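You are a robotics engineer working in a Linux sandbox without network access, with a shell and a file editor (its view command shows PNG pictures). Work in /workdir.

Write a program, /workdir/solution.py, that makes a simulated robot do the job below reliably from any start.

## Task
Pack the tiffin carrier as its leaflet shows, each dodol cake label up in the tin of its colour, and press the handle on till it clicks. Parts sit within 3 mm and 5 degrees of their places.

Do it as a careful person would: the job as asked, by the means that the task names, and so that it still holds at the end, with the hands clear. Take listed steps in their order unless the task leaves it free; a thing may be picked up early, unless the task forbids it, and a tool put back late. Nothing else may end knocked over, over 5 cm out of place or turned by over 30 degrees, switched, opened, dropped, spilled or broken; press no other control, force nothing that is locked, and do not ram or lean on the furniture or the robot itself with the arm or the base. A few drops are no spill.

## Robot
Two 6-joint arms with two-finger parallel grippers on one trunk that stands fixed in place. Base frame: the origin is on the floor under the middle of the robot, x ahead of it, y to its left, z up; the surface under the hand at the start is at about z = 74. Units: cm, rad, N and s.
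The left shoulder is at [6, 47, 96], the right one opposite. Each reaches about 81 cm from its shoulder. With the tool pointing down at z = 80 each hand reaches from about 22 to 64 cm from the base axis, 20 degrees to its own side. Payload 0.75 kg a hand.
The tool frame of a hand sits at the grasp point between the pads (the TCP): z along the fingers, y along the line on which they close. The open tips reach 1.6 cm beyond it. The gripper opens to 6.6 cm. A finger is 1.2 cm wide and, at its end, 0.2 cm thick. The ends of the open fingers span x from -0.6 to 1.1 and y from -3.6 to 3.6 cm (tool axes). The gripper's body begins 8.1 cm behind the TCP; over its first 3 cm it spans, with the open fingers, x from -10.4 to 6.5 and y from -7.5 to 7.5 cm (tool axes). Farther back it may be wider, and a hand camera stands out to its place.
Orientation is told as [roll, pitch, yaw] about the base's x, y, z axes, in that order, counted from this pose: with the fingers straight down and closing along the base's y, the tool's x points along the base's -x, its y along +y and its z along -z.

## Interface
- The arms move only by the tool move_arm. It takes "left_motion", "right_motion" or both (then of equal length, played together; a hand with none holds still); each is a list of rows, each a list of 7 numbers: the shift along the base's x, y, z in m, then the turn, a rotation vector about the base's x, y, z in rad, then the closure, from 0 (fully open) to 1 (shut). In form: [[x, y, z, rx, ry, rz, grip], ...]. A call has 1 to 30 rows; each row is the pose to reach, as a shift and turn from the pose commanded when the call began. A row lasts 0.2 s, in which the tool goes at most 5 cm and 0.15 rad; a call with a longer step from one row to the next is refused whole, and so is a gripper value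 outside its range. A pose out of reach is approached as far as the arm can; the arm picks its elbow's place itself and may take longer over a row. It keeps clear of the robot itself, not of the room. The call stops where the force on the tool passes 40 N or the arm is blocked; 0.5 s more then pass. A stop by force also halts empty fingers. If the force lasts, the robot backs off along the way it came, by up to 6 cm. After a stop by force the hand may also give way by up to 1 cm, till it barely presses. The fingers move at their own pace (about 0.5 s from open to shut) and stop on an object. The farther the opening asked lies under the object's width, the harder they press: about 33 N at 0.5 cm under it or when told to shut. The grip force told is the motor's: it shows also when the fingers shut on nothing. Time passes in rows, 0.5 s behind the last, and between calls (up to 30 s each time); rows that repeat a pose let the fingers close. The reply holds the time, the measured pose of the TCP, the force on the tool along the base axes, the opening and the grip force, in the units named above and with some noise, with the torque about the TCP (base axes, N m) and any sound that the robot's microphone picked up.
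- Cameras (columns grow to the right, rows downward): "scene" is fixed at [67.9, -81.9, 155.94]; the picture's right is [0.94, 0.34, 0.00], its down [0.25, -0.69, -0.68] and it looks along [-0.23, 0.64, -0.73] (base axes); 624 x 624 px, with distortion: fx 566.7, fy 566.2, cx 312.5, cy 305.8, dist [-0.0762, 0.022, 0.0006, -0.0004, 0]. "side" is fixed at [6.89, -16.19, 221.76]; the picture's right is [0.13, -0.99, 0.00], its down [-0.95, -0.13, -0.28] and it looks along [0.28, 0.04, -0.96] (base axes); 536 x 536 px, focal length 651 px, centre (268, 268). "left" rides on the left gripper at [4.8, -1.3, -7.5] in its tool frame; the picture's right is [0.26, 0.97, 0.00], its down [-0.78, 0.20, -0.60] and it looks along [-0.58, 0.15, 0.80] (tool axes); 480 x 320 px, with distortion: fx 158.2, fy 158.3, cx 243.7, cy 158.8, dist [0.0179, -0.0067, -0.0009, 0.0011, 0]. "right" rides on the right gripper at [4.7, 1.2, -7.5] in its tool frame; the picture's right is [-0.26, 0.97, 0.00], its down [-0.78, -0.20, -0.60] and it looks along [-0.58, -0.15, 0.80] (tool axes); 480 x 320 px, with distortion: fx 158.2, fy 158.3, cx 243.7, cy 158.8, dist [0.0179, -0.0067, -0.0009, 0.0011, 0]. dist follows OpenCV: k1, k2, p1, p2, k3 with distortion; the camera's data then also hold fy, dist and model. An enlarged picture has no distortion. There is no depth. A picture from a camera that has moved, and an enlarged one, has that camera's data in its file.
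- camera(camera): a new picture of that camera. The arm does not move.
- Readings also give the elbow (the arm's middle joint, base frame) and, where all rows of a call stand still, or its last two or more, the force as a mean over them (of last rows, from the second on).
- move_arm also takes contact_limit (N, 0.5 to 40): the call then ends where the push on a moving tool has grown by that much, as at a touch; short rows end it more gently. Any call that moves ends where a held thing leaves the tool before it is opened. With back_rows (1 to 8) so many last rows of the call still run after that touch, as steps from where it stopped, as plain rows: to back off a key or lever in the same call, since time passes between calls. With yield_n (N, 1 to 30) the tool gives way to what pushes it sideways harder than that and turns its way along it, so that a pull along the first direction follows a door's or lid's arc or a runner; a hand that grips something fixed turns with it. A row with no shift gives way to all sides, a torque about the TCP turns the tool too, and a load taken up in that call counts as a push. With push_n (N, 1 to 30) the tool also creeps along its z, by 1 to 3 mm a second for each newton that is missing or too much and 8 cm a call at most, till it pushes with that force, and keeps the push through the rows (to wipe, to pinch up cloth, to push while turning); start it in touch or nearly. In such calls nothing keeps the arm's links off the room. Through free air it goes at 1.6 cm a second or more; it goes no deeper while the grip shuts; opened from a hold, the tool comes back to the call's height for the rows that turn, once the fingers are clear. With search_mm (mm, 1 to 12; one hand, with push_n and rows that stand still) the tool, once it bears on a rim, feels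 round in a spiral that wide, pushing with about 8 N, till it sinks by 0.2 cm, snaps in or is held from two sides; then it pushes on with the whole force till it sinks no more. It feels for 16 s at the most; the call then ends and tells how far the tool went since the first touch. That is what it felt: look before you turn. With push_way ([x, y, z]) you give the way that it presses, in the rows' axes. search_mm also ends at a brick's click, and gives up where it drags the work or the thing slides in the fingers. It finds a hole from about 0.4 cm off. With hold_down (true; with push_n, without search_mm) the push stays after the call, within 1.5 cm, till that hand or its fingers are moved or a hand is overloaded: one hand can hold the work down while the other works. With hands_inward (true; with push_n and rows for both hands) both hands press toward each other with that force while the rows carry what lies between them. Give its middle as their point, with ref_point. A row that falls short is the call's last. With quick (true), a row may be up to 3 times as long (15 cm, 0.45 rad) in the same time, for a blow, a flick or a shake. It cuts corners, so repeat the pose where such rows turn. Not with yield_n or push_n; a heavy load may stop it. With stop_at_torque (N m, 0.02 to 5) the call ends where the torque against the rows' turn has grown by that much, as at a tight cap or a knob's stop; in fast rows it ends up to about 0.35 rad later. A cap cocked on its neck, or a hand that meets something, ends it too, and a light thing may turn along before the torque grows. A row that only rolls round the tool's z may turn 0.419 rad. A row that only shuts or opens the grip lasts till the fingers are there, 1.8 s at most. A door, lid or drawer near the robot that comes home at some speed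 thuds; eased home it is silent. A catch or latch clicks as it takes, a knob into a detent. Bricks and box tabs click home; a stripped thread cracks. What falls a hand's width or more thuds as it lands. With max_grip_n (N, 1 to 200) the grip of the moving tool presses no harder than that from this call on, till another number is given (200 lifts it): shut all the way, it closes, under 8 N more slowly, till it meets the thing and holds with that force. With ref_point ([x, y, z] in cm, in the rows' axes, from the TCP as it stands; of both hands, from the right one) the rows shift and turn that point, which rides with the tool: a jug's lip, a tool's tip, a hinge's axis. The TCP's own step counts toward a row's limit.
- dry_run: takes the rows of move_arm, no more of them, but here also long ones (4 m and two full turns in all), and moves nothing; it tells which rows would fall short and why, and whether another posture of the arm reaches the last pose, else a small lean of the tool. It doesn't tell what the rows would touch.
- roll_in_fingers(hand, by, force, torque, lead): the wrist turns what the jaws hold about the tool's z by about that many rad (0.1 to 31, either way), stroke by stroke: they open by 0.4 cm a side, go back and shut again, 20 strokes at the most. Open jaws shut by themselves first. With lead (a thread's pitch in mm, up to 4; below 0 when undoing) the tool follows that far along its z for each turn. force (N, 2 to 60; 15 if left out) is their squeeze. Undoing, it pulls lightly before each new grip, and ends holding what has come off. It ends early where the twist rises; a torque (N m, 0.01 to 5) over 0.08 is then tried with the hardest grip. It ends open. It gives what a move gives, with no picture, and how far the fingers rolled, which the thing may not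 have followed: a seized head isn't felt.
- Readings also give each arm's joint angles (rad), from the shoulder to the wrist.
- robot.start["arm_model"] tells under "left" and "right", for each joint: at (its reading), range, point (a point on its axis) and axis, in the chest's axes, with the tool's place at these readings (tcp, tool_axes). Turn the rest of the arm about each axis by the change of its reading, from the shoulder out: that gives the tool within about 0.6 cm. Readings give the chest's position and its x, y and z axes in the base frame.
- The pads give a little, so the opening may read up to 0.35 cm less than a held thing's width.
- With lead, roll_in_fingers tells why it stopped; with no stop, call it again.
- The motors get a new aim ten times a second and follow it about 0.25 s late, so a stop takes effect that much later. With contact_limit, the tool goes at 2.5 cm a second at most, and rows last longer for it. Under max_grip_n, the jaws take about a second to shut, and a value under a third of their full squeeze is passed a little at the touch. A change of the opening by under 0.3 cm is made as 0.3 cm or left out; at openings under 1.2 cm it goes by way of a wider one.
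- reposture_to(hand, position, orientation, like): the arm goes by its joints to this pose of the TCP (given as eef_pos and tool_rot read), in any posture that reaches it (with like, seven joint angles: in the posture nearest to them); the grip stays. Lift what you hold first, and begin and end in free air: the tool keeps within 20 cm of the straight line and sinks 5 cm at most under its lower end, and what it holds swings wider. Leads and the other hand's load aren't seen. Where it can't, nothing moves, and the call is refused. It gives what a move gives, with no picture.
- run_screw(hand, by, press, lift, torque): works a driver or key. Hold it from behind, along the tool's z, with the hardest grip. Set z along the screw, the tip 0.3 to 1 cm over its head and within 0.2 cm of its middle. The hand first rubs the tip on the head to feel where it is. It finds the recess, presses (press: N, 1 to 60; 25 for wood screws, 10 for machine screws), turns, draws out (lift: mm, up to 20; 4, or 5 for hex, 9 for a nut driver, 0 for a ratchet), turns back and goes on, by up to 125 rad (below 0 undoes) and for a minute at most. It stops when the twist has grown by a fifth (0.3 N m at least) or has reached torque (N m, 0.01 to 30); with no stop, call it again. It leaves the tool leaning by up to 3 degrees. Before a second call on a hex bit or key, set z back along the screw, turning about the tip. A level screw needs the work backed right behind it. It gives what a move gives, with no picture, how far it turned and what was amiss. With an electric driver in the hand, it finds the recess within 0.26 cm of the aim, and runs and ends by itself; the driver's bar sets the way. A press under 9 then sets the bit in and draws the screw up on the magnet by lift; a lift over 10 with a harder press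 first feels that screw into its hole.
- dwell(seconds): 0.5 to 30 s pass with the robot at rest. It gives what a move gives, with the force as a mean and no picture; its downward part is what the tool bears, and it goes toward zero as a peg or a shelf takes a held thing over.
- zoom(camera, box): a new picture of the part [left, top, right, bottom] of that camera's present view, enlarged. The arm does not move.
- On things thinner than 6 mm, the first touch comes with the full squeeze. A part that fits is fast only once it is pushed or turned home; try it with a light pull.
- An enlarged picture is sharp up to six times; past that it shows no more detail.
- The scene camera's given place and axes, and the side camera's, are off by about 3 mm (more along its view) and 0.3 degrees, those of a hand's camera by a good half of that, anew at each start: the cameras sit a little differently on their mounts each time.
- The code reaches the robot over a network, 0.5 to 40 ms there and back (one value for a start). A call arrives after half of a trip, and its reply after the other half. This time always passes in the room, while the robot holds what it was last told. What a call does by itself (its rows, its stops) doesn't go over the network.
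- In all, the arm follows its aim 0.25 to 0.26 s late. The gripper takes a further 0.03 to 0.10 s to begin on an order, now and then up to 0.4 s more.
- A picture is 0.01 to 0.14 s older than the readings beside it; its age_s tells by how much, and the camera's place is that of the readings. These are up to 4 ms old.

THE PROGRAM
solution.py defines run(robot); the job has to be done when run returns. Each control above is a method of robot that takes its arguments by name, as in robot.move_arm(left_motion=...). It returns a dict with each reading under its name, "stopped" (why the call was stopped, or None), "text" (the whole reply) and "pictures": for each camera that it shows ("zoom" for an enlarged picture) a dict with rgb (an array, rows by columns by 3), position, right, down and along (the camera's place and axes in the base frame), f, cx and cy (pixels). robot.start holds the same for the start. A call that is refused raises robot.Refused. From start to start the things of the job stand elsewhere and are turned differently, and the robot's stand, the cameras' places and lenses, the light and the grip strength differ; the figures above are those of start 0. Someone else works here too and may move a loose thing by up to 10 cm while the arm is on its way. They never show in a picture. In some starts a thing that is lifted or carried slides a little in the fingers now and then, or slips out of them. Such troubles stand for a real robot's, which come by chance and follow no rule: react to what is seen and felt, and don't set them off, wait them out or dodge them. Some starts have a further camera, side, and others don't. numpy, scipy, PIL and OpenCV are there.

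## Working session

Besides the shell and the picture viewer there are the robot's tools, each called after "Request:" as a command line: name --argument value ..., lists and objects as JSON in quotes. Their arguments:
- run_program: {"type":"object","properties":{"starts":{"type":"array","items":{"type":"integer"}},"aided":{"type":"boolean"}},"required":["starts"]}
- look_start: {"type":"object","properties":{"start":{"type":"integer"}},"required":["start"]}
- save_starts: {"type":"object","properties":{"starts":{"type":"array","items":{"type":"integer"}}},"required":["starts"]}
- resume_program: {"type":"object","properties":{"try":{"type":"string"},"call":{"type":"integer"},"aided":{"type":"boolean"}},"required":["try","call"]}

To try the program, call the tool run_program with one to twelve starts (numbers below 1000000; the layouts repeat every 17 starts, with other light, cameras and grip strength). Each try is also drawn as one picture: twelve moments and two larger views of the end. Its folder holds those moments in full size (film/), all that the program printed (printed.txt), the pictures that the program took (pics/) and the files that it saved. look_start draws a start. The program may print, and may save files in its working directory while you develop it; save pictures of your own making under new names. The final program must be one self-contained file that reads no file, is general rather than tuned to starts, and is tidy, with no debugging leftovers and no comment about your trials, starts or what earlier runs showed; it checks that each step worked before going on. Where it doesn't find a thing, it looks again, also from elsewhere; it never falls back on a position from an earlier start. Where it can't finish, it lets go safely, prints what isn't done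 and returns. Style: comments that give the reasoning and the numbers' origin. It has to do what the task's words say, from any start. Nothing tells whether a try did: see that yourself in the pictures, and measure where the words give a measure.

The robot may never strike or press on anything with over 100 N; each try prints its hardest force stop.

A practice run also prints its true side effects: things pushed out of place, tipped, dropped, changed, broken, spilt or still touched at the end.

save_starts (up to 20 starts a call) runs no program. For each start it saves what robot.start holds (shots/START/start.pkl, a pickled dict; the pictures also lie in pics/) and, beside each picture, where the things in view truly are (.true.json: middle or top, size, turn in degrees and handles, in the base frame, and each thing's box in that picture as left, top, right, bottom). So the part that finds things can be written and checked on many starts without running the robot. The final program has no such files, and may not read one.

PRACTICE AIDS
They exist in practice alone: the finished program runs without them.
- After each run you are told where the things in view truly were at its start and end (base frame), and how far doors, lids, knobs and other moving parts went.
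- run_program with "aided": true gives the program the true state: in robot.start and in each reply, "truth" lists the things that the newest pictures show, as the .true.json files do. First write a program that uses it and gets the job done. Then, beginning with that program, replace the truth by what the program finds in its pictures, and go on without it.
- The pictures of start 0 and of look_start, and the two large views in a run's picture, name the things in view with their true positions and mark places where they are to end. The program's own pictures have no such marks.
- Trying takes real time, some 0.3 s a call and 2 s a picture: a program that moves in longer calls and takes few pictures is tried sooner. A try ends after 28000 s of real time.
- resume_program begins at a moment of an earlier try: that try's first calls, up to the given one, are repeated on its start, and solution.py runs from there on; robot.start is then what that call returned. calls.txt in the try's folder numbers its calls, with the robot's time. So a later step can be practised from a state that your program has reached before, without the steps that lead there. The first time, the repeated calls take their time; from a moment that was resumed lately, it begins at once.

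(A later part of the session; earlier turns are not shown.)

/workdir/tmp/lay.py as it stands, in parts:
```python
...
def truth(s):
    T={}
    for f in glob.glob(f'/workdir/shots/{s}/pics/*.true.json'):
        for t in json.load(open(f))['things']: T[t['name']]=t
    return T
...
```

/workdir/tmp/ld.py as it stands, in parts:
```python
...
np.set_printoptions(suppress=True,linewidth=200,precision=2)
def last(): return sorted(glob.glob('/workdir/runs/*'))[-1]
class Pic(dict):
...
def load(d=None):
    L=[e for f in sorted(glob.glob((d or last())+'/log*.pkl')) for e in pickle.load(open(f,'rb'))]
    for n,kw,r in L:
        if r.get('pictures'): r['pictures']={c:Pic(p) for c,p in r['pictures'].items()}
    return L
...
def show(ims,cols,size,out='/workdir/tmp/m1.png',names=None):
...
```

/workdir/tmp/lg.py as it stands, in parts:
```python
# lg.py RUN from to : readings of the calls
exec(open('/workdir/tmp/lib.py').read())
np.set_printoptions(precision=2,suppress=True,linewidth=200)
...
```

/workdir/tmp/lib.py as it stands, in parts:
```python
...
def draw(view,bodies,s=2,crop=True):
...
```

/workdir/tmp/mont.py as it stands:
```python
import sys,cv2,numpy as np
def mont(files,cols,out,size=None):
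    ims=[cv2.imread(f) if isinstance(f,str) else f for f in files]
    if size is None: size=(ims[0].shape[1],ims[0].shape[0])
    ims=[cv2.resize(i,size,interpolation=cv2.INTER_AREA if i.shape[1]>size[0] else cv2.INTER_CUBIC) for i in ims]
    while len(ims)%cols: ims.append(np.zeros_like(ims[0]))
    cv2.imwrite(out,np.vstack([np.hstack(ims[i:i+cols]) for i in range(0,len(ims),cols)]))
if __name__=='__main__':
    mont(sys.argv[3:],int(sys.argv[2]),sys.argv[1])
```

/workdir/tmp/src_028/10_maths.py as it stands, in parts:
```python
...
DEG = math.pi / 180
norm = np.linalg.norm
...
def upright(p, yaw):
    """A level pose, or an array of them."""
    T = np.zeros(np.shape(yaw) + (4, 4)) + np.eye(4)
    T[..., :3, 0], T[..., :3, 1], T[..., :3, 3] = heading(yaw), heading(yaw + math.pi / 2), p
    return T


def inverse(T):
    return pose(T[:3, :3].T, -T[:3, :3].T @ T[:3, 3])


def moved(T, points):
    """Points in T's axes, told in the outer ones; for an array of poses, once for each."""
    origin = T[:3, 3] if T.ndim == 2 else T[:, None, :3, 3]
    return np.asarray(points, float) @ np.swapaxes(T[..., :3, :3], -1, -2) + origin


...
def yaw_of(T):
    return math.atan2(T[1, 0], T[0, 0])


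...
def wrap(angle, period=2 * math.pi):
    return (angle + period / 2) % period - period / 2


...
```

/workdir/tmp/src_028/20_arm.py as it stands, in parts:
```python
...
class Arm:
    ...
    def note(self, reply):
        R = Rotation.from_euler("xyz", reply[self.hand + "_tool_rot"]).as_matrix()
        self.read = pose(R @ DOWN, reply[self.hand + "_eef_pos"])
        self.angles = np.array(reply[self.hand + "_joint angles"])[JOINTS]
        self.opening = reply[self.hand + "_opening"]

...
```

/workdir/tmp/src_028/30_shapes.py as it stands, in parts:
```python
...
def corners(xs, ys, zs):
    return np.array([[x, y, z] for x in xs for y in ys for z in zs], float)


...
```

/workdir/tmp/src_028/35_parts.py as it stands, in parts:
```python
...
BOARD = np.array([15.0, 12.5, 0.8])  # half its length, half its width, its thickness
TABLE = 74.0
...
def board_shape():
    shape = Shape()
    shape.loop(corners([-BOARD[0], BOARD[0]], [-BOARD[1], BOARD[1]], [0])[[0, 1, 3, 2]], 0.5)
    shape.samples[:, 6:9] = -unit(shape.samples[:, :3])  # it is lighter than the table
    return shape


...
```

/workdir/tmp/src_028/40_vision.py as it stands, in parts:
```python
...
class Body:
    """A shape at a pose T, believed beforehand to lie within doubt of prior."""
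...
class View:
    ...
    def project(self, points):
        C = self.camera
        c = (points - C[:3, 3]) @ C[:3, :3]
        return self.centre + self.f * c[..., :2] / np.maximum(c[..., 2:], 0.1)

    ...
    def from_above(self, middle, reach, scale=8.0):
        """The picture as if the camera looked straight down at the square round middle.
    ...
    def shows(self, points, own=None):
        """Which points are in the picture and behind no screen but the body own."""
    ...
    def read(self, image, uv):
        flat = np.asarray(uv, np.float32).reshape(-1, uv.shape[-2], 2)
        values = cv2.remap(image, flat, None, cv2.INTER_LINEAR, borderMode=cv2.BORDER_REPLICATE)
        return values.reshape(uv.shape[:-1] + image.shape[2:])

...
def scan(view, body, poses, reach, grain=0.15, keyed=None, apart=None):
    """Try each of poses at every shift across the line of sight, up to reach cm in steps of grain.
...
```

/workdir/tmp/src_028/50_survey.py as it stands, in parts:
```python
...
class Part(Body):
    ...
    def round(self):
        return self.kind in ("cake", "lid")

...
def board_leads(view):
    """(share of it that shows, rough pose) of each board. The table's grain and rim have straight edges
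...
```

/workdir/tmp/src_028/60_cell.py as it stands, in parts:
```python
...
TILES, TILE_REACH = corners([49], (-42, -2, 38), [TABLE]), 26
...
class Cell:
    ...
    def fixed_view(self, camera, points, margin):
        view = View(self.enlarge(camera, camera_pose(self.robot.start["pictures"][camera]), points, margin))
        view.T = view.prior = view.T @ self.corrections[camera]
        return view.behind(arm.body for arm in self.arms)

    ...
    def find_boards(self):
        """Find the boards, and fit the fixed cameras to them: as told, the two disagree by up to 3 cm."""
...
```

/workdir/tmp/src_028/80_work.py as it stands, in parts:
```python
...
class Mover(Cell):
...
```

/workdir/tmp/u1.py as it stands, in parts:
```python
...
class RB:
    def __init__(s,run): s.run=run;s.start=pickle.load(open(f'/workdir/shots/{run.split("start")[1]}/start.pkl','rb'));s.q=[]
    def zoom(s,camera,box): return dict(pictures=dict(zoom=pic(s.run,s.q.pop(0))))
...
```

```bash
cd /workdir; cat > tmp/bd.py <<'E'
# bd.py RUN... : board leads and fits, drawn
import os
exec(open('/workdir/tmp/lib.py').read())
ims=[];names=[]
for run in sys.argv[1:]:
    L=load('/workdir/runs/'+run)
    class RB:
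        start=L[0][2]
        def zoom(s,camera,box): return min([e for e in L[:14] if e[0]=='zoom' and e[1]['camera']==camera],key=lambda e:norm(np.subtract(e[1]['box'],box)))[2]
    c=Mover(RB());i=[k for k,e in enumerate(L) if e[0]=='zoom'][0]
    for a in c.arms: a.note(L[i-1][2])
    views=[c.fixed_view(cam,TILES,TILE_REACH) for cam in c.cameras]
    tr=[t for t in L[0][2].get('truth',[]) if 'board' in t['name'] or 'mat' in t['name']]
    print(run,[(t['name'],t['centre'],t['yaw']) for t in tr])
    for cam,v in zip(c.cameras,views):
        ls=list(board_leads(v));print('  ',cam,[(round(float(s),2),T[:2,3].round(0).tolist(),round(yaw_of(T)/DEG)) for s,T in ls])
        ims.append(draw(v,[Body(board_shape(),T) for s,T in ls],2,False));names.append(run[-5:])
    c.find_boards();print('  found',[(T[:2,3].round(1).tolist(),round(yaw_of(T)/DEG)) for T in c.boards])
show(ims,2,(650,650),names=names)
E
python tmp/bd.py 028_start20014 027_start7010; cat tmp/ld.py | head -30
```

```text
028_start20014 [('tiffin tin board', [41.5, 26.4, 74.4], -90.0), ('tiffin cake board', [41.5, -33.7, 74.4], -99.0)]
   scene [(0.74, [29.0, -17.0], 90), (0.63, [41.0, 27.0], 0), (0.57, [32.0, -53.0], 0)]
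   side [(0.67, [42.0, -33.0], 168), (0.65, [41.0, 27.0], 0)]
  found [([41.5, 26.7], 0)]
027_start7010 [('tiffin cake board', [43.7, -24.4, 74.4], -96.0), ('tiffin tin board', [42.2, 37.1, 74.4], -99.0)]
   scene [(0.74, [44.0, -25.0], 174), (0.57, [37.0, 31.0], 22)]
   side [(0.78, [44.0, -24.0], 172), (0.65, [39.0, 32.0], 20)]
  found [([43.8, -24.4], 174)]
import pickle,glob,sys,cv2,numpy as np
sys.path.insert(0,'/workdir/tmp')
from mont import mont
np.set_printoptions(suppress=True,linewidth=200,precision=2)
def last(): return sorted(glob.glob('/workdir/runs/*'))[-1]
class Pic(dict):
    def __getitem__(s,k):
        v=dict.__getitem__(s,k)
        return cv2.imdecode(np.frombuffer(v,np.uint8),1) if isinstance(v,bytes) else v
def load(d=None):
    L=[e for f in sorted(glob.glob((d or last())+'/log*.pkl')) for e in pickle.load(open(f,'rb'))]
    for n,kw,r in L:
        if r.get('pictures'): r['pictures']={c:Pic(p) for c,p in r['pictures'].items()}
    return L
def tagged(L):
    out={}
    for i,(n,kw,r) in enumerate(L):
        if n=='tag' and i+1<len(L) and L[i+1][2].get('pictures'): out[kw['name']]=list(L[i+1][2]['pictures'].values())[0]
    return out
def show(ims,cols,size,out='/workdir/tmp/m1.png',names=None):
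    res=[]
    for k,im in enumerate(ims):
        s=min(size[0]/im.shape[1],size[1]/im.shape[0]);a=cv2.resize(im[...,::-1],None,fx=s,fy=s,interpolation=cv2.INTER_CUBIC if s>1 else cv2.INTER_AREA)
        b=np.zeros((size[1],size[0],3),np.uint8);b[:a.shape[0],:a.shape[1]]=a[:size[1],:size[0]]
        if names: cv2.putText(b,str(names[k]),(4,14),0,.5,(0,0,0),3);cv2.putText(b,str(names[k]),(4,14),0,.5,(0,255,255),1)
        res.append(b)
    mont(res,cols,out)
```

View /workdir/tmp/m1.png

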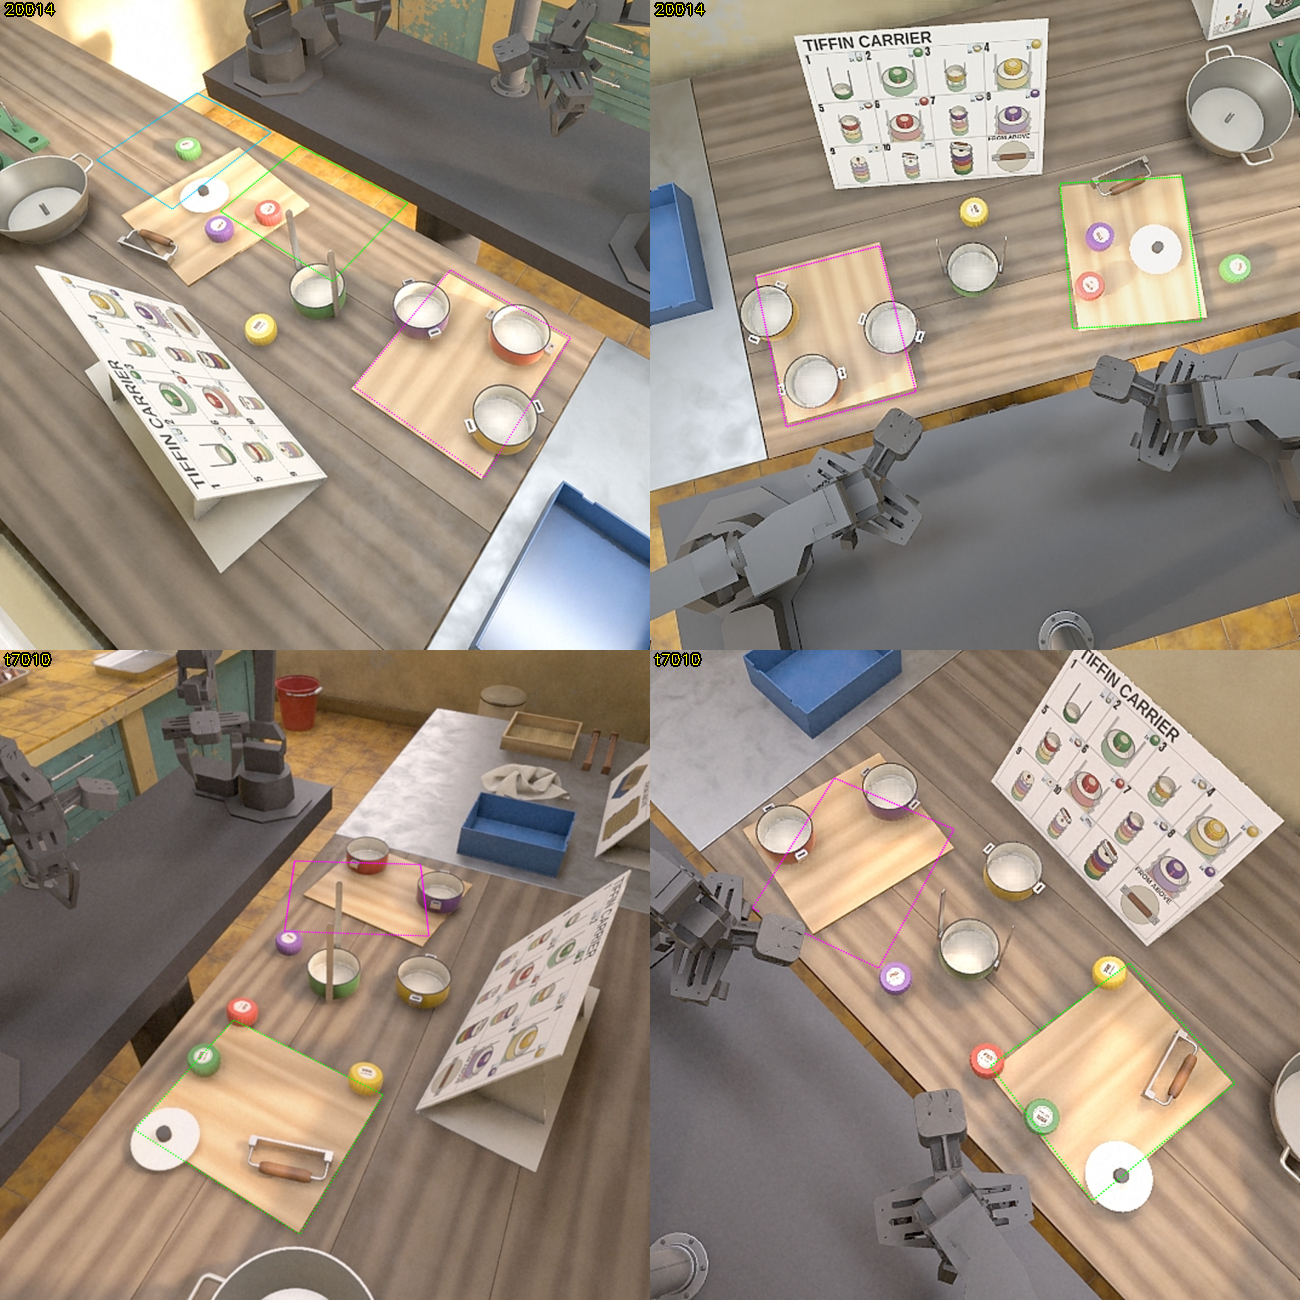

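```bash
cd /workdir; cat src/40_vision.py; sed -n 120,149p src/35_parts.py; ls shots | wc -l; ls runs | grep -c 016_; cat tmp/ed.py
```

```text
# ----------------------------------------------------------------------------
# Seeing: fitting the shapes' edges to the edges in pictures
# ----------------------------------------------------------------------------

def doubts(across, height, tilt, spin):
    """Standard deviations of a pose: shifts along, then turns about the base's axes."""
    return np.array([across, across, height, tilt, tilt, spin])


SURE = doubts(1e-3, 1e-3, 1e-5, 1e-5)
# Fixed draws from a normal distribution, to spread trial poses over a doubt.
DRAWS = np.vstack([np.zeros(6), np.random.default_rng(0).normal(size=(399, 6))])


class Body:
    """A shape at a pose T, believed beforehand to lie within doubt of prior."""

    def __init__(self, shape, T, doubt=SURE):
        self.shape, self.T, self.prior, self.doubt = shape, T, T, doubt


class View:
    """An undistorted picture. T, in doubt like a body's pose, is the pose of what
    carries the camera: the tool for a hand's camera, else the camera itself."""

    def __init__(self, picture, doubt=SURE, tool=None):
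        told = camera_pose(picture)
        self.T = self.prior = told if tool is None else tool
        self.mount, self.doubt = inverse(self.T) @ told, doubt
        self.f, self.centre = picture["f"], np.array([picture["cx"], picture["cy"]])
        self.rgb = np.asarray(picture["rgb"], np.float32)
        self.size = np.array(self.rgb.shape[1::-1])
        self.screens = []  # (shape, the body or view whose pose it has or None for this view, margin)
        # The root evens out contrast between dark and light surroundings. Colour is
        # tripled, as wood on wood differs in little else, and smoothed more, being grainier.
        root = np.sqrt(self.rgb / 255 + 0.01)
        self.image = (cv2.GaussianBlur(root, (0, 0), 0.7)
                      + 2 * cv2.GaussianBlur(root - root.mean(2, keepdims=True), (0, 0), 1.3))
        self.cache = {}

    @property
    def camera(self):
        return self.T @ self.mount

    def project(self, points):
        C = self.camera
        c = (points - C[:3, 3]) @ C[:3, :3]
        return self.centre + self.f * c[..., :2] / np.maximum(c[..., 2:], 0.1)

    def scale(self, point):
        """Pixels to a centimetre near point."""
        return self.f / max(moved(inverse(self.camera), point)[2], 1.0)

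    def from_above(self, middle, reach, scale=8.0):
        """The picture as if the camera looked straight down at the square round middle.

        In it, a thing that is moved over the table keeps its size and nearly its outline.
        """
        eye, size = self.camera[:3, 3], int(2 * reach * scale)
        centre = size / 2 + scale * (eye - middle)[:2] * [1, -1]
        square = corners([-reach, reach], [-reach, reach], [0]) / 4 + middle
        warp = cv2.getPerspectiveTransform(
            np.float32(self.project(square)), np.float32(size / 2 + scale * (square - middle)[:, :2] * [1, -1]))
        rgb = cv2.warpPerspective(self.rgb, warp, (size, size), borderMode=cv2.BORDER_REPLICATE)
        return View(dict(rgb=rgb, position=eye, right=X, down=-Y, along=-Z, f=scale * (eye - middle)[2],
                         cx=centre[0], cy=centre[1]))

    def behind(self, bodies):
        """The same view, told of bodies that may hide things in it."""
        view = copy.copy(self)
        view.screens = self.screens + [(body.shape, body, 0.08) for body in bodies]
        return view

    def shows(self, points, own=None):
        """Which points are in the picture and behind no screen but the body own."""
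        uv = self.project(points)
        seen = np.all((uv > 2) & (uv < self.size - 3), -1)
        for shape, owner, margin in self.screens:
            if (owner or self) is not own:
                back = inverse((owner or self).T)
                seen &= ~shape.hides(moved(back, points), moved(back, self.camera[:3, 3]), margin)
        return seen

    def read(self, image, uv):
        flat = np.asarray(uv, np.float32).reshape(-1, uv.shape[-2], 2)
        values = cv2.remap(image, flat, None, cv2.INTER_LINEAR, borderMode=cv2.BORDER_REPLICATE)
        return values.reshape(uv.shape[:-1] + image.shape[2:])

    def slope(self, blur):
        """The colours' slopes along both picture axes at this blur, and a faint edge's slope."""
        blur = round(2 * max(blur, 0.8)) / 2
        if blur not in self.cache:
            smooth = cv2.GaussianBlur(self.image, (0, 0), blur)
            dx, dy = (cv2.Sobel(smooth, cv2.CV_32F, *k, scale=1 / 8) for k in ((1, 0), (0, 1)))
            grain = np.median(np.hypot(dx[::4, ::4], dy[::4, ::4]).sum(2))
            self.cache[blur] = dx, dy, max(2.5 * grain, 0.02 / blur)
        return self.cache[blur]

    def strength(self, uv, normals, signs, blur):
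        """0..1: how much of an edge lies at uv across the normals, lighter where signs say."""
        dx, dy, faint = self.slope(blur)
        return edge_strength(self.read(dx, uv), self.read(dy, uv), normals, signs, faint)

    def strength_maps(self, step, border):
        """The strength at every step-th pixel, for 16 normals with a sign and 8 without."""
        if (step, border) not in self.cache:
            dx, dy, faint = self.slope(0.6 * step)
            maps = [edge_strength(dx[::step, ::step], dy[::step, ::step],
                                  np.float32(heading(k * math.pi / 8)[:2]), np.float32(k < 16), faint)
                    for k in range(24)]
            self.cache[step, border] = np.pad(np.float32(maps), ((0, 0), (border, border + 1), (border, border + 1)))
        return self.cache[step, border]

    def outline(self, body, keyed=None):
        """The body's edge samples that show: their points, pixels, normals and signs."""
        T = body.T
        s, seen = body.shape.edges(moved(inverse(T), self.camera[:3, 3]))
        s = s[seen if keyed is None else seen & ((s[:, 12] > 0) == keyed)]
        s = s[self.shows(moved(T, s[:, :3]), body)]
        points = moved(T, s[:, :3])
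        uv = self.project(points)
        tangents = unit(self.project(points + 0.01 * s[:, 3:6] @ T[:3, :3].T) - uv)
        normals = tangents[:, ::-1] * [1, -1]
        lighter = self.project(points + 0.01 * s[:, 6:9] @ T[:3, :3].T) - uv
        return points, uv, normals, np.sign((lighter * normals).sum(1).round(9))

    def rates(self, points, normals, pivot):
        """Pixels by which points cross their edges for each of six motions about pivot."""
        C = self.camera
        c = (points - C[:3, 3]) @ C[:3, :3]
        across = (np.c_[normals, -(normals * c[:, :2]).sum(1) / c[:, 2]] * self.f / c[:, 2:]) @ C[:3, :3].T
        return np.c_[across, np.cross(points - pivot, across)]

    def colour(self, points, own):
        """Hue (degrees), saturation and value of the median colour at those points of the body own that show."""
        points = moved(own.T, points)
        seen = self.shows(points, own)
        rgb = np.median(self.read(self.rgb, self.project(points[seen] if seen.any() else points)), 0) / 255
        return cv2.cvtColor(np.float32([[rgb]]), cv2.COLOR_RGB2HSV)[0, 0]


def edge_strength(dx, dy, normals, signs, faint):
    """Slope across an edge counts for it and slope along it against it; it saturates past faint."""
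    across = dx * normals[..., :1] + dy * normals[..., 1:]
    along = dy * normals[..., :1] - dx * normals[..., 1:]
    ones = np.ones(3, np.float32)
    size = (np.where(signs == 0, np.abs(across) @ ones, signs * (across @ ones)) - np.abs(along) @ ones).clip(0)
    return size / (size + faint)


def strengths(view, body):
    _, uv, normals, signs = view.outline(body)
    return view.strength(uv, normals, signs, 1.0) if len(uv) else np.zeros(0)


def match(view, body):
    """0..1: the mean edge strength under the body's outline; little if little of it shows."""
    found = strengths(view, body)
    return found.sum() / (len(found) + 10)


def edge_offsets(view, body, reach):
    """For each edge sample: its point, normal, the offset (px) to the picture's edge, a weight."""
    points, uv, normals, signs = view.outline(body)
    if len(uv) == 0:
        return points, normals, np.zeros(0), np.zeros(0)
    reach = max(reach * view.scale(body.T[:3, 3]), 2.0)
    ticks = np.linspace(-reach, reach, 21)
    profile = view.strength(uv[:, None] + ticks[:, None] * normals[:, None], normals[:, None],
                            signs[:, None], reach / 8)
    left, mid, right = profile[:, :-2], profile[:, 1:-1], profile[:, 2:]
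    merit = mid * ((mid > left) & (mid >= right)) * np.exp(-1.5 * (ticks[1:-1] / reach) ** 2)
    best = (np.arange(len(uv)), merit.argmax(1))
    fine = 0.5 * (left[best] - right[best]) / np.minimum(left[best] - 2 * mid[best] + right[best], -1e-6)
    return (points, normals, ticks[1:-1][best[1]] + fine.clip(-0.5, 0.5) * (ticks[1] - ticks[0]),
            mid[best] ** 2 * (merit[best] > 0))


def adjust(views, bodies, reach=0.3, rounds=6):
    """Fit bodies and cameras together by least squares on the edge offsets.

    Edges are sought within reach cm at first and ever nearer after. The priors
    hold whatever the pictures leave open.
    """
    free = [*views, *bodies]
    stiffness = np.diag(np.concatenate([k.doubt for k in free]) ** -2.0)
    for span in np.geomspace(reach, 0.1, rounds):
        rows, offsets, weights, widths = [], [], [], []
        for v, view in enumerate(views):
            for b, body in enumerate(bodies, len(views)):
                points, normals, offset, weight = edge_offsets(view, body, span)
                J = np.zeros((len(points), len(free), 6))
                J[:, b] = view.rates(points, normals, body.T[:3, 3])
                J[:, v] = -view.rates(points, normals, view.T[:3, 3])
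                rows.append(J.reshape(len(points), 6 * len(free)))
                offsets.append(offset)
                weights.append(weight)
                widths.append(np.full(len(points), max(0.35 * span * view.scale(body.T[:3, 3]), 0.7)))
        J, offset, weight, width = (np.concatenate(k) for k in (rows, offsets, weights, widths))
        pull = np.concatenate([difference(k.T, k.prior) for k in free])
        d = 0 * pull
        for _ in range(4):
            # Edge errors are far from independent, hence twice the width as their deviation.
            w = weight / (1 + ((offset - J @ d) / width) ** 2) ** 2 / (2 * width) ** 2
            d = np.linalg.solve(J.T @ (w[:, None] * J) + stiffness, J.T @ (w * offset) + stiffness @ pull)
        for k, step in zip(free, d.reshape(-1, 6)):
            k.T = nudged(k.T, step)


def scan(view, body, poses, reach, grain=0.15, keyed=None, apart=None):
    """Try each of poses at every shift across the line of sight, up to reach cm in steps of grain.

    Gives (score, pose) pairs, the best first: one for each of poses or, with
    apart, one for each place that is the best within so many cm.
    """
    start, scale = body.T, view.scale(body.T[:3, 3])
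    step = max(2, round(grain * scale))
    border = 4 * math.ceil(reach * scale / step / 4)
    maps, width = view.strength_maps(step, border), 2 * border + 1
    scores = np.zeros((len(poses), width, width), np.float32)
    for score, body.T in zip(scores, poses):
        _, uv, normals, signs = view.outline(body, keyed)
        sector = np.round(np.arctan2(normals[:, 1], normals[:, 0]) * 8 / math.pi).astype(int)
        sector = np.where(signs == 0, 16 + sector % 8, (sector + 8 * (signs < 0)) % 16)
        picks = np.c_[sector, np.round(uv / step).astype(int)][::1 + len(uv) // 200]
        for k, u, v in picks:
            score += maps[k, v:v + width, u:u + width]
        score /= len(picks) + 10
    body.T = start
    if apart is None:
        peaks = [(k, *divmod(score.argmax(), width)) for k, score in enumerate(scores)]
    else:
        best = scores.max(0)
        tops = np.argwhere((best == ndimage.maximum_filter(best, round(2 * apart * scale / step))) & (best > 0.1))
        peaks = [(scores[:, v, u].argmax(), v, u) for v, u in tops]
    peaks.sort(key=lambda peak: -scores[peak])
    return [(scores[k, v, u], shifted(poses[k], view.camera[:3, :2] @ [u - border, v - border] * step / scale))
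            for k, v, u in peaks]


def seek(view, body, doubt, reach, trials=60):
    """The score and the pose, within about doubt of the body's, that suit this one picture best.

    Edge fits stick at wrong edges a few millimetres off, so the most promising
    of many trial poses are fitted, and then poses close to the best of these.
    """
    kept = body.T, body.prior, body.doubt, view.T, view.prior, view.doubt
    guess, view.prior, view.doubt, body.doubt = body.T, view.T, SURE, doubt
    poses, fits = [nudged(guess, d * doubt) for d in DRAWS[:trials]], []
    for grain, count in ((0.2, 4), (0.1, 3)):
        for _, T in scan(view, body, poses, reach, grain)[:count]:
            body.T, body.prior = T, pose(guess[:3, :3], T[:3, 3])
            adjust([view], [body])
            unlikely = ((difference(guess, body.T) / doubt.clip(0.01))[3:] ** 2).sum()  # locked turns don't count
            fits.append((match(view, body) - 0.003 * unlikely, body.T))
        best = max(fits, key=lambda fit: fit[0])
        poses, reach = [nudged(best[1], 0.4 * d * doubt) for d in DRAWS[:1 + trials // 2]], min(reach, 0.8)
    body.T, body.prior, body.doubt, view.T, view.prior, view.doubt = kept
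    return best


def turn_merits(view, body, angles):
    """For each turn of the body about its own axis, by how much its keyed edges' strength exceeds that of chance."""
    start, merits, blur = body.T, [], 0.06 * view.scale(body.T[:3, 3])
    for angle in angles:
        body.T = spun(start, angle)
        _, uv, normals, signs = view.outline(body, keyed=True)
        merits.append((view.strength(uv, normals, signs, blur) - 0.2).sum() if len(uv) else 0)
    body.T = start
    return np.array(merits)


def spins(view, body, span, count):
    """Turns of the body about its own axis, up to span and 8 degrees apart, that best suit its keyed edges."""
    start, found = body.T, []
    for _, T in scan(view, body, [spun(start, a) for a in np.arange(-span, span, 2 * DEG)], 0.4, 0.1, keyed=True):
        angle = spin_between(start, T)
        if all(abs(wrap(angle - other, math.pi)) > 8 * DEG for other in found):
            found.append(angle)
    return found[:count]




@functools.cache
def finger_shape(opening):
    """All that a hand's own camera sees of it."""
    shape = Shape()
    shape.solids = gripper_shape(opening, 1).solids[:2]
    return shape


def board_shape():
    shape = Shape()
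    shape.loop(corners([-BOARD[0], BOARD[0]], [-BOARD[1], BOARD[1]], [0])[[0, 1, 3, 2]], 0.5)
    shape.samples[:, 6:9] = -unit(shape.samples[:, :3])  # it is lighter than the table
    return shape


# rest: height of the origin over the surface it lies on. foot: radius of what touches that surface.
# span: half its width from above. mass: its centre of mass on its z axis. least: the score that tells
# it from other things. opening: of the fingers on the way in. force: of the grip; a cake dents from 7 N on.
Kind = namedtuple("Kind", "shape rest foot span mass least opening force")
KINDS = {
    "base": Kind(base_shape(), TIN_HEIGHT, 4.6, RIM, -1.0, 0.44, 2.8, 200),
    "tin": Kind(tin_shape(), TIN_HEIGHT, 4.6, RIM, -2.7, 0.54, 2.8, 200),
    "cake": Kind(cake_shape(), CAKE_HEIGHT, 2.5, CAKE_RADIUS, -1.3, 0.4, FULL_OPENING, 4.5),
    "lid": Kind(lid_shape(), SKIRT, 4.5, 5.1, 0.2, 0.5, 4.5, 200),
    "handle": Kind(handle_shape(), 1.0, 6.7, 3.0, 2.0, 0.44, 3.4, 200),
}


73
12
def sub(f,a,b):
    f='/workdir/src/'+[g for g in __import__('os').listdir('/workdir/src') if g.startswith(str(f))][0]
    s=open(f).read();assert s.count(a)==1,(f,s.count(a),a);open(f,'w').write(s.replace(a,b))
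def subdef(f,name,new):
    """replace a whole def (top level or method)"""
    import re
    f='/workdir/src/'+[g for g in __import__('os').listdir('/workdir/src') if g.startswith(str(f))][0]
    L=open(f).read().split('\n');i=[k for k,l in enumerate(L) if re.match(r'( {4})?def %s[(]'%name,l)];assert len(i)==1,(name,i);i=i[0]
    ind=len(L[i])-len(L[i].lstrip());j=i+1
    while j<len(L) and (not L[j].strip() or len(L[j])-len(L[j].lstrip())>ind): j+=1
    while not L[j-1].strip(): j-=1
    L[i:j]=new.strip('\n').split('\n') if new else []
    open(f,'w').write('\n'.join(L))
```

```bash
cd /workdir; cat > tmp/bd2.py <<'E'
# bd2.py NAME : board leads (edge+colour) against truth, for a run or a shot
import os,json,time
exec(open('/workdir/tmp/lib.py').read())
def new_leads(view):
    grid = corners(range(15, 80), range(-65, 65), [TABLE + BOARD[2]])
    red, green, blue = view.read(view.rgb, view.project(grid)).T
    tone, shown = np.minimum(red - blue, green / 2), view.shows(grid)
    light = np.where(shown, tone > np.percentile(tone[shown], [50, 96]).mean(), 0.2)
    middle = grid.mean(0)
    poses = [upright(middle, yaw * DEG) for yaw in range(0, 180, 2)]
    for score, T in scan(view.from_above(middle, 75, 4), Body(board_shape(), poses[0]), poses, 55, 0.5, apart=4)[:30]:
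        on = (np.abs(moved(inverse(T), grid)[:, :2]) < BOARD[:2]).all(1)
        yield score, light[on].sum()/750, T
def setup(name):
    if name.startswith('shots'):
        st=pickle.load(open('/workdir/'+name+'/start.pkl','rb'))
        class RB:
            start=st
            def zoom(s,camera,box):
                p=dict(st['pictures'][camera])
                if p.get('dist') is not None and camera=='scene':
                    K=np.array([[p['f'],0,p['cx']],[0,p.get('fy',p['f']),p['cy']],[0,0,1]]);K2=K.copy();K2[1,1]=p['f']
                    p['rgb']=cv2.undistort(p['rgb'],K,np.array(p['dist']),None,K2)
                return dict(pictures=dict(zoom=p))
        c=Mover(RB());tr={}
        for f in glob.glob('/workdir/'+name+'/pics/*.true.json'):
            j=json.load(open(f));j=j if isinstance(j,list) else j.get('things') or j.get('truth') or list(j.values())[0]
            for t in j:
                if 'board' in t['name']: tr[t['name']]=t
        return c,list(tr.values())
    L=load('/workdir/'+name)
    class RB:
        start=L[0][2]
        def zoom(s,camera,box): return min([e for e in L[:14] if e[0]=='zoom' and e[1]['camera']==camera],key=lambda e:norm(np.subtract(e[1]['box'],box)))[2]
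    c=Mover(RB());i=[k for k,e in enumerate(L) if e[0]=='zoom'][0]
    for a in c.arms: a.note(L[i-1][2])
    return c,[t for t in L[0][2].get('truth',[]) if 'tiffin' in t['name'] and 'board' in t['name']]
def err(T,tr): 
    t=min(tr,key=lambda t:norm(T[:2,3]-t['centre'][:2]));return norm(T[:2,3]-t['centre'][:2]),abs(wrap(yaw_of(T)/DEG-t['yaw']-90,180))
if __name__=='__main__':
  for name in sys.argv[1:]:
    c,tr=setup(name);out=[]
    for cam in c.cameras:
        v=c.fixed_view(cam,TILES,TILE_REACH);t0=time.time();ls=list(new_leads(v))
        good=[(s,h) for s,h,T in ls if err(T,tr)[0]<3.5 and err(T,tr)[1]<7];bad=[(s,h) for s,h,T in ls if err(T,tr)[0]>=3.5 or err(T,tr)[1]>=7]
        out.append((cam,good,bad))
    pickle.dump(out,open('/workdir/tmp/BD_%s.pkl'%name.replace('/','_'),'wb'))
    print(name,len(tr),'%.1fs'%(time.time()-t0),' | '.join('%s good %s bad %s'%(cam,np.round(g,2).tolist(),np.round(max(b,key=sum),2).tolist()) for cam,g,b in out))
E
python tmp/bd2.py runs/028_start20014 runs/027_start7010 shots/31415; nproc; free -g
```

```text
runs/028_start20014 2 0.3s scene good [[0.52, 0.65], [0.43, 0.63]] bad [0.26, 0.66] | side good [[0.61, 0.67], [0.53, 0.67]] bad [0.45, 0.58]
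runs/027_start7010 2 0.3s scene good [[0.5, 0.75], [0.43, 0.56]] bad [0.35, 0.61] | side good [[0.56, 0.65], [0.5, 0.79]] bad [0.29, 0.68]
shots/31415 2 0.3s scene good [[0.59, 0.74], [0.2, 0.26]] bad [0.44, 0.57] | side good [[0.58, 0.79], [0.42, 0.77]] bad [0.34, 0.57]
2
               total        used        free      shared  buff/cache   available
Mem:               3           0           2           0           0           3
Swap:              0           0           0
```

```bash
cd /workdir; A=$(ls -d shots/*); python tmp/bd2.py $A > tmp/bd_shots.txt 2>&1 &
cd /workdir; R=$(for d in runs/01[6-9]_* runs/02[0-4]* runs/02[78]*; do [ -f $d/log00.pkl ] && echo $d; done); for r in $R; do timeout 60 python tmp/bd2.py $r 2>&1 | tail -1; done > tmp/bd_runs.txt; wait; cut -c1-190 tmp/bd_runs.txt
```

```text
runs/019_start103 2 0.3s scene good [[0.61, 0.79]] bad [0.44, 0.69] | side good [[0.63, 0.8], [0.48, 0.72]] bad [0.45, 0.68]
runs/019_start106 2 0.3s scene good [[0.54, 0.73], [0.51, 0.78], [0.43, 0.66]] bad [0.48, 0.63] | side good [[0.62, 0.74], [0.51, 0.8]] bad [0.5, 0.67]
runs/019_start107 2 0.3s scene good [[0.55, 0.74], [0.48, 0.47]] bad [0.35, 0.42] | side good [[0.54, 0.72], [0.49, 0.65]] bad [0.31, 0.49]
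runs/019_start5001 2 0.2s scene good [[0.51, 0.83], [0.48, 0.75]] bad [0.34, 0.69] | side good [[0.54, 0.9], [0.52, 0.83]] bad [0.41, 0.68]
runs/019_start5006 2 0.3s scene good [[0.56, 0.9], [0.41, 0.71]] bad [0.32, 0.69] | side good [[0.61, 0.91], [0.54, 0.77]] bad [0.37, 0.72]
runs/019_start5010 2 0.2s scene good [[0.63, 0.83], [0.45, 0.52]] bad [0.41, 0.65] | side good [[0.65, 0.82], [0.58, 0.7]] bad [0.37, 0.64]
runs/019_start5014 2 0.2s scene good [[0.59, 0.7], [0.4, 0.76]] bad [0.46, 0.54] | side good [[0.58, 0.78], [0.53, 0.89]] bad [0.44, 0.6]
runs/019_start5030 1 0.3s scene good [[0.3, 0.31]] bad [0.61, 0.7] | side good [[0.59, 0.73]] bad [0.58, 0.82]
runs/020_start106 2 0.3s scene good [[0.54, 0.73], [0.51, 0.78], [0.43, 0.66]] bad [0.48, 0.63] | side good [[0.62, 0.74], [0.51, 0.8]] bad [0.5, 0.67]
runs/020_start5030 1 0.4s scene good [[0.3, 0.31]] bad [0.61, 0.7] | side good [[0.59, 0.73]] bad [0.58, 0.82]
runs/020_start6001 2 0.3s scene good [[0.55, 0.87], [0.46, 0.73]] bad [0.32, 0.7] | side good [[0.54, 0.91], [0.47, 0.84]] bad [0.41, 0.71]
runs/020_start6003 1 0.3s scene good [[0.51, 0.67]] bad [0.54, 0.86] | side good [[0.6, 0.73]] bad [0.57, 0.87]
runs/020_start6008 1 0.3s scene good [[0.41, 0.59]] bad [0.58, 0.79] | side good [[0.46, 0.69]] bad [0.63, 0.8]
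runs/020_start6010 1 0.3s scene good [[0.43, 0.53]] bad [0.61, 0.83] | side good [[0.59, 0.61]] bad [0.67, 0.88]
runs/020_start6011 2 0.3s scene good [[0.52, 0.71], [0.51, 0.69]] bad [0.38, 0.45] | side good [[0.56, 0.76], [0.52, 0.79]] bad [0.39, 0.6]
runs/020_start6012 2 0.3s scene good [[0.48, 0.8], [0.27, 0.47]] bad [0.34, 0.69] | side good [[0.53, 0.7], [0.49, 0.83]] bad [0.35, 0.71]
runs/020_start6014 2 0.2s scene good [[0.56, 0.87], [0.41, 0.6]] bad [0.33, 0.68] | side good [[0.58, 0.91], [0.45, 0.74]] bad [0.36, 0.72]
runs/020_start6015 2 0.3s scene good [[0.57, 0.86], [0.38, 0.59]] bad [0.48, 0.74] | side good [[0.52, 0.87], [0.52, 0.71]] bad [0.44, 0.76]
KeyError: 'left'
KeyError: 'left'
KeyError: 'left'
runs/027_start7002 2 0.3s scene good [[0.6, 0.67], [0.56, 0.78]] bad [0.4, 0.58] | side good [[0.58, 0.72], [0.55, 0.81]] bad [0.41, 0.59]
runs/027_start7008 2 0.3s scene good [[0.44, 0.79], [0.43, 0.62]] bad [0.42, 0.55] | side good [[0.61, 0.77], [0.51, 0.82]] bad [0.49, 0.67]
runs/027_start7009 2 0.2s scene good [[0.5, 0.67]] bad [0.27, 0.49] | side good [[0.57, 0.77], [0.51, 0.63]] bad [0.33, 0.47]
runs/027_start7010 2 0.4s scene good [[0.5, 0.75], [0.43, 0.56]] bad [0.35, 0.61] | side good [[0.56, 0.65], [0.5, 0.79]] bad [0.29, 0.68]
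runs/027_start7011 1 0.3s scene good [[0.5, 0.68]] bad [0.6, 0.77] | side good [[0.46, 0.7]] bad [0.6, 0.79]
runs/027_start7012 2 0.4s scene good [[0.39, 0.69], [0.38, 0.5]] bad [0.25, 0.52] | side good [[0.63, 0.9], [0.59, 0.74]] bad [0.34, 0.67]
runs/027_start7013 2 0.4s scene good [[0.55, 0.71], [0.51, 0.6]] bad [0.39, 0.65] | side good [[0.64, 0.87], [0.54, 0.61]] bad [0.45, 0.67]
runs/027_start7014 2 0.3s scene good [[0.56, 0.73], [0.53, 0.74]] bad [0.27, 0.66] | side good [[0.56, 0.77], [0.53, 0.79]] bad [0.35, 0.7]
runs/028_start20014 2 0.4s scene good [[0.52, 0.65], [0.43, 0.63]] bad [0.26, 0.66] | side good [[0.61, 0.67], [0.53, 0.67]] bad [0.45, 0.58]
runs/028_start31010 2 0.3s scene good [[0.54, 0.85], [0.53, 0.73]] bad [0.37, 0.73] | side good [[0.61, 0.75], [0.53, 0.86]] bad [0.38, 0.73]
runs/028_start42006 2 0.4s scene good [[0.54, 0.7], [0.42, 0.62]] bad [0.4, 0.55] | side good [[0.6, 0.73], [0.54, 0.89]] bad [0.35, 0.73]
runs/028_start53002 2 0.3s scene good [[0.55, 0.91], [0.49, 0.68]] bad [0.36, 0.74] | side good [[0.59, 0.91], [0.46, 0.73]] bad [0.37, 0.75]
runs/028_start64015 2 0.3s scene good [[0.55, 0.74], [0.54, 0.74]] bad [0.31, 0.55] | side good [[0.52, 0.75], [0.5, 0.79]] bad [0.38, 0.69]
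runs/028_start75011 1 0.4s scene good [[0.41, 0.65]] bad [0.56, 0.77] | side good [[0.41, 0.67]] bad [0.54, 0.8]
runs/028_start86007 2 0.4s scene good [[0.58, 0.71], [0.37, 0.72]] bad [0.43, 0.67] | side good [[0.59, 0.72], [0.5, 0.82]] bad [0.5, 0.62]
runs/028_start97003 2 0.3s scene good [[0.68, 0.75], [0.47, 0.61]] bad [0.42, 0.73] | side good [[0.64, 0.83], [0.49, 0.71]] bad [0.45, 0.7]
```

```bash
cd /workdir; cat > tmp/bd3.py <<'E'
# bd3.py NAME... : find_boards of src against truth, both cameras and scene alone
import sys;a=sys.argv[1:];sys.argv=sys.argv[:1]
exec(open('/workdir/tmp/bd2.py').read().split("if __name__")[0])
for name in a:
    out=[]
    for mode in ('both','scene'):
        try: c,tr=setup(name)
        except Exception as e: break
        if mode=='scene': c.cameras=['scene']
        t0=time.time();c.find_boards()
        e=[err(T,tr) for T in c.boards];e=sorted(e)[:len(tr)]
        ok=len(c.boards)==2 and all(d<2.5 and y<3 for d,y in e)
        out.append('%s %s %d %s %.1fs'%(mode,'ok' if ok else 'BAD',len(c.boards),np.round(e,1).tolist(),time.time()-t0))
    print(name,' | '.join(out),flush=True)
E
cat > tmp/bd3.sh <<'E'
cd /workdir
python tmp/bd3.py $(ls -d shots/*) > tmp/b3_shots_$1.txt 2>&1 &
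for r in $(for d in runs/019_* runs/020* runs/02[78]*; do [ -f $d/log00.pkl ] && echo $d; done); do python tmp/bd3.py $r 2>&1 | tail -1; done > tmp/b3_runs_$1.txt; wait
for k in shots runs; do f=tmp/b3_${k}_$1.txt; echo $k $(wc -l < $f) both-bad $(grep -c "both BAD" $f) scene-bad $(grep -c "scene BAD" $f); done
E
bash tmp/bd3.sh old; grep BAD tmp/b3_*_old.txt | cut -c1-200
```

```text
shots 73 both-bad 14 scene-bad 42
runs 34 both-bad 2 scene-bad 10
tmp/b3_runs_old.txt:runs/019_start103 both ok 2 [[0.3, 0.2], [0.4, 0.5]] 0.6s | scene BAD 1 [[0.6, 0.4]] 0.3s
tmp/b3_runs_old.txt:runs/019_start5010 both ok 2 [[0.2, 0.0], [0.2, 0.0]] 0.6s | scene BAD 1 [[0.4, 0.2]] 0.3s
tmp/b3_runs_old.txt:runs/019_start5030 both ok 2 [[0.1, 0.4]] 0.5s | scene BAD 1 [[61.3, 0.4]] 0.2s
tmp/b3_runs_old.txt:runs/020_start5030 both ok 2 [[0.1, 0.4]] 0.5s | scene BAD 1 [[61.3, 0.4]] 0.3s
tmp/b3_runs_old.txt:runs/020_start6012 both ok 2 [[0.3, 0.1], [0.5, 0.0]] 0.5s | scene BAD 1 [[0.4, 0.1]] 0.3s
tmp/b3_runs_old.txt:runs/027_start7009 both ok 2 [[0.2, 0.2], [0.4, 0.1]] 0.4s | scene BAD 1 [[0.7, 0.0]] 0.2s
tmp/b3_runs_old.txt:runs/027_start7010 both BAD 1 [[0.1, 0.2]] 0.7s | scene BAD 1 [[0.2, 0.3]] 0.4s
tmp/b3_runs_old.txt:runs/027_start7012 both ok 2 [[0.6, 0.1], [0.6, 0.5]] 0.6s | scene BAD 1 [[0.5, 0.4]] 0.4s
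tmp/b3_runs_old.txt:runs/028_start20014 both BAD 1 [[0.3, 0.4]] 0.5s | scene BAD 1 [[0.4, 0.2]] 0.2s
tmp/b3_runs_old.txt:runs/028_start97003 both ok 2 [[0.3, 0.0], [0.6, 0.0]] 0.4s | scene BAD 1 [[0.9, 0.1]] 0.2s
tmp/b3_shots_old.txt:shots/0 both BAD 1 [[0.0, 0.2]] 0.5s | scene BAD 1 [[0.1, 0.1]] 0.3s
tmp/b3_shots_old.txt:shots/1 both ok 2 [[0.4, 0.1], [0.5, 0.4]] 0.3s | scene BAD 1 [[0.6, 0.1]] 0.2s
tmp/b3_shots_old.txt:shots/10 both ok 2 [[0.3, 0.3], [0.5, 0.2]] 0.3s | scene BAD 1 [[0.7, 0.2]] 0.2s
tmp/b3_shots_old.txt:shots/11 both ok 2 [[0.4, 0.2], [0.6, 0.3]] 0.5s | scene BAD 1 [[0.6, 0.2]] 0.3s
tmp/b3_shots_old.txt:shots/14 both ok 2 [[0.8, 0.3], [0.9, 0.2]] 0.4s | scene BAD 1 [[1.0, 0.3]] 0.3s
tmp/b3_shots_old.txt:shots/15 both ok 2 [[0.6, 0.5], [0.7, 0.3]] 0.6s | scene BAD 1 [[0.5, 0.6]] 0.2s
tmp/b3_shots_old.txt:shots/150001 both BAD 1 [[0.6, 0.4]] 0.4s | scene BAD 1 [[0.6, 0.3]] 0.3s
tmp/b3_shots_old.txt:shots/2 both ok 2 [[0.2, 0.0], [0.4, 0.6]] 0.4s | scene BAD 1 [[0.5, 0.0]] 0.3s
tmp/b3_shots_old.txt:shots/27182 both ok 2 [[0.4, 0.3], [0.6, 0.1]] 0.5s | scene BAD 1 [[0.4, 0.3]] 0.2s
tmp/b3_shots_old.txt:shots/31415 both ok 2 [[0.5, 0.3], [0.5, 0.1]] 0.7s | scene BAD 1 [[0.6, 0.0]] 0.3s
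tmp/b3_shots_old.txt:shots/4 both BAD 1 [[0.3, 0.6]] 0.4s | scene BAD 1 [[0.3, 0.5]] 0.3s
tmp/b3_shots_old.txt:shots/5000 both ok 2 [[0.4, 0.3]] 0.3s | scene BAD 1 [[61.6, 4.2]] 0.2s
tmp/b3_shots_old.txt:shots/5002 both ok 2 [[0.5, 0.4], [0.5, 0.0]] 0.6s | scene BAD 1 [[0.7, 0.5]] 0.3s
tmp/b3_shots_old.txt:shots/5003 both ok 2 [[0.4, 0.3], [0.5, 0.0]] 0.6s | scene BAD 1 [[0.4, 0.1]] 0.3s
tmp/b3_shots_old.txt:shots/5006 both ok 2 [[0.2, 0.6], [0.2, 0.1]] 0.4s | scene BAD 1 [[0.4, 0.8]] 0.2s
tmp/b3_shots_old.txt:shots/5008 both ok 2 [[0.7, 0.3], [0.8, 0.3]] 0.5s | scene BAD 1 [[0.7, 0.3]] 0.4s
tmp/b3_shots_old.txt:shots/5009 both BAD 1 [[0.4, 0.1]] 0.5s | scene BAD 1 [[0.4, 0.2]] 0.3s
tmp/b3_shots_old.txt:shots/5014 both ok 2 [[0.5, 0.3], [0.5, 0.2]] 0.5s | scene BAD 1 [[0.9, 0.4]] 0.3s
tmp/b3_shots_old.txt:shots/5015 both BAD 1 [[0.7, 0.5]] 0.5s | scene BAD 1 [[0.1, 0.4]] 0.3s
tmp/b3_shots_old.txt:shots/5016 both ok 2 [[0.1, 0.2], [0.2, 0.5]] 0.5s | scene BAD 0 [] 0.2s
tmp/b3_shots_old.txt:shots/5018 both BAD 1 [[0.7, 0.1]] 0.5s | scene BAD 1 [[0.7, 0.2]] 0.2s
tmp/b3_shots_old.txt:shots/5021 both BAD 2 [[0.5, 0.7], [3.8, 89.8]] 0.6s | scene BAD 0 [] 0.4s
tmp/b3_shots_old.txt:shots/5022 both BAD 1 [[0.1, 0.3]] 0.4s | scene BAD 1 [[0.2, 0.3]] 0.2s
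tmp/b3_shots_old.txt:shots/5023 both BAD 1 [[0.6, 0.6]] 0.3s | scene BAD 1 [[0.8, 0.5]] 0.2s
tmp/b3_shots_old.txt:shots/5025 both ok 2 [[0.4, 0.2], [0.6, 0.2]] 0.7s | scene BAD 1 [[0.7, 0.3]] 0.2s
tmp/b3_shots_old.txt:shots/5026 both BAD 1 [[0.4, 0.1]] 0.3s | scene BAD 1 [[0.7, 0.4]] 0.2s
tmp/b3_shots_old.txt:shots/5028 both BAD 1 [[0.7, 0.6]] 0.4s | scene BAD 1 [[0.7, 0.7]] 0.3s
tmp/b3_shots_old.txt:shots/5029 both BAD 2 [[0.6, 0.0], [5.1, 0.8]] 0.5s | scene BAD 2 [[0.9, 0.2], [5.2, 1.0]] 0.3s
tmp/b3_shots_old.txt:shots/5030 both ok 2 [[0.1, 0.4]] 0.3s | scene BAD 1 [[61.1, 0.3]] 0.2s
tmp/b3_shots_old.txt:shots/5031 both ok 2 [[0.3, 0.0], [0.6, 0.5]] 0.6s | scene BAD 1 [[1.0, 0.0]] 0.3s
tmp/b3_shots_old.txt:shots/5032 both ok 2 [[0.1, 0.3], [0.1, 0.3]] 0.5s | scene BAD 1 [[0.3, 0.2]] 0.2s
tmp/b3_shots_old.txt:shots/5033 both ok 2 [[0.1, 0.3], [0.2, 0.2]] 0.4s | scene BAD 1 [[0.5, 0.1]] 0.2s
tmp/b3_shots_old.txt:shots/555001 both ok 2 [[0.4, 0.3], [0.4, 0.3]] 0.5s | scene BAD 1 [[0.8, 0.4]] 0.2s
tmp/b3_shots_old.txt:shots/6 both BAD 1 [[0.3, 0.0]] 0.4s | scene BAD 1 [[0.1, 0.0]] 0.3s
tmp/b3_shots_old.txt:shots/6007 both ok 2 [[0.0, 0.3], [0.0, 0.5]] 0.4s | scene BAD 1 [[0.1, 0.5]] 0.2s
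tmp/b3_shots_old.txt:shots/7 both ok 2 [[0.3, 0.2], [0.3, 0.1]] 0.3s | scene BAD 1 [[0.4, 0.1]] 0.2s
tmp/b3_shots_old.txt:shots/77123 both ok 2 [[0.6, 0.0], [0.8, 0.0]] 0.6s | scene BAD 1 [[0.7, 0.1]] 0.2s
tmp/b3_shots_old.txt:shots/8 both ok 2 [[0.1, 0.1], [0.2, 0.6]] 0.4s | scene BAD 1 [[0.9, 0.7]] 0.3s
tmp/b3_shots_old.txt:shots/801234 both ok 2 [[0.1, 0.1], [0.2, 0.5]] 0.5s | scene BAD 1 [[0.5, 0.7]] 0.2s
tmp/b3_shots_old.txt:shots/876543 both ok 2 [[0.2, 0.3], [0.4, 0.1]] 0.4s | scene BAD 1 [[0.2, 0.2]] 0.2s
tmp/b3_shots_old.txt:shots/8888 both ok 2 [[0.1, 0.1], [0.2, 0.1]] 0.6s | scene BAD 1 [[0.1, 0.2]] 0.3s
tmp/b3_shots_old.txt:shots/999999 both BAD 1 [[0.2, 0.3]] 0.4s | scene BAD 1 [[0.6, 0.3]] 0.2s
```

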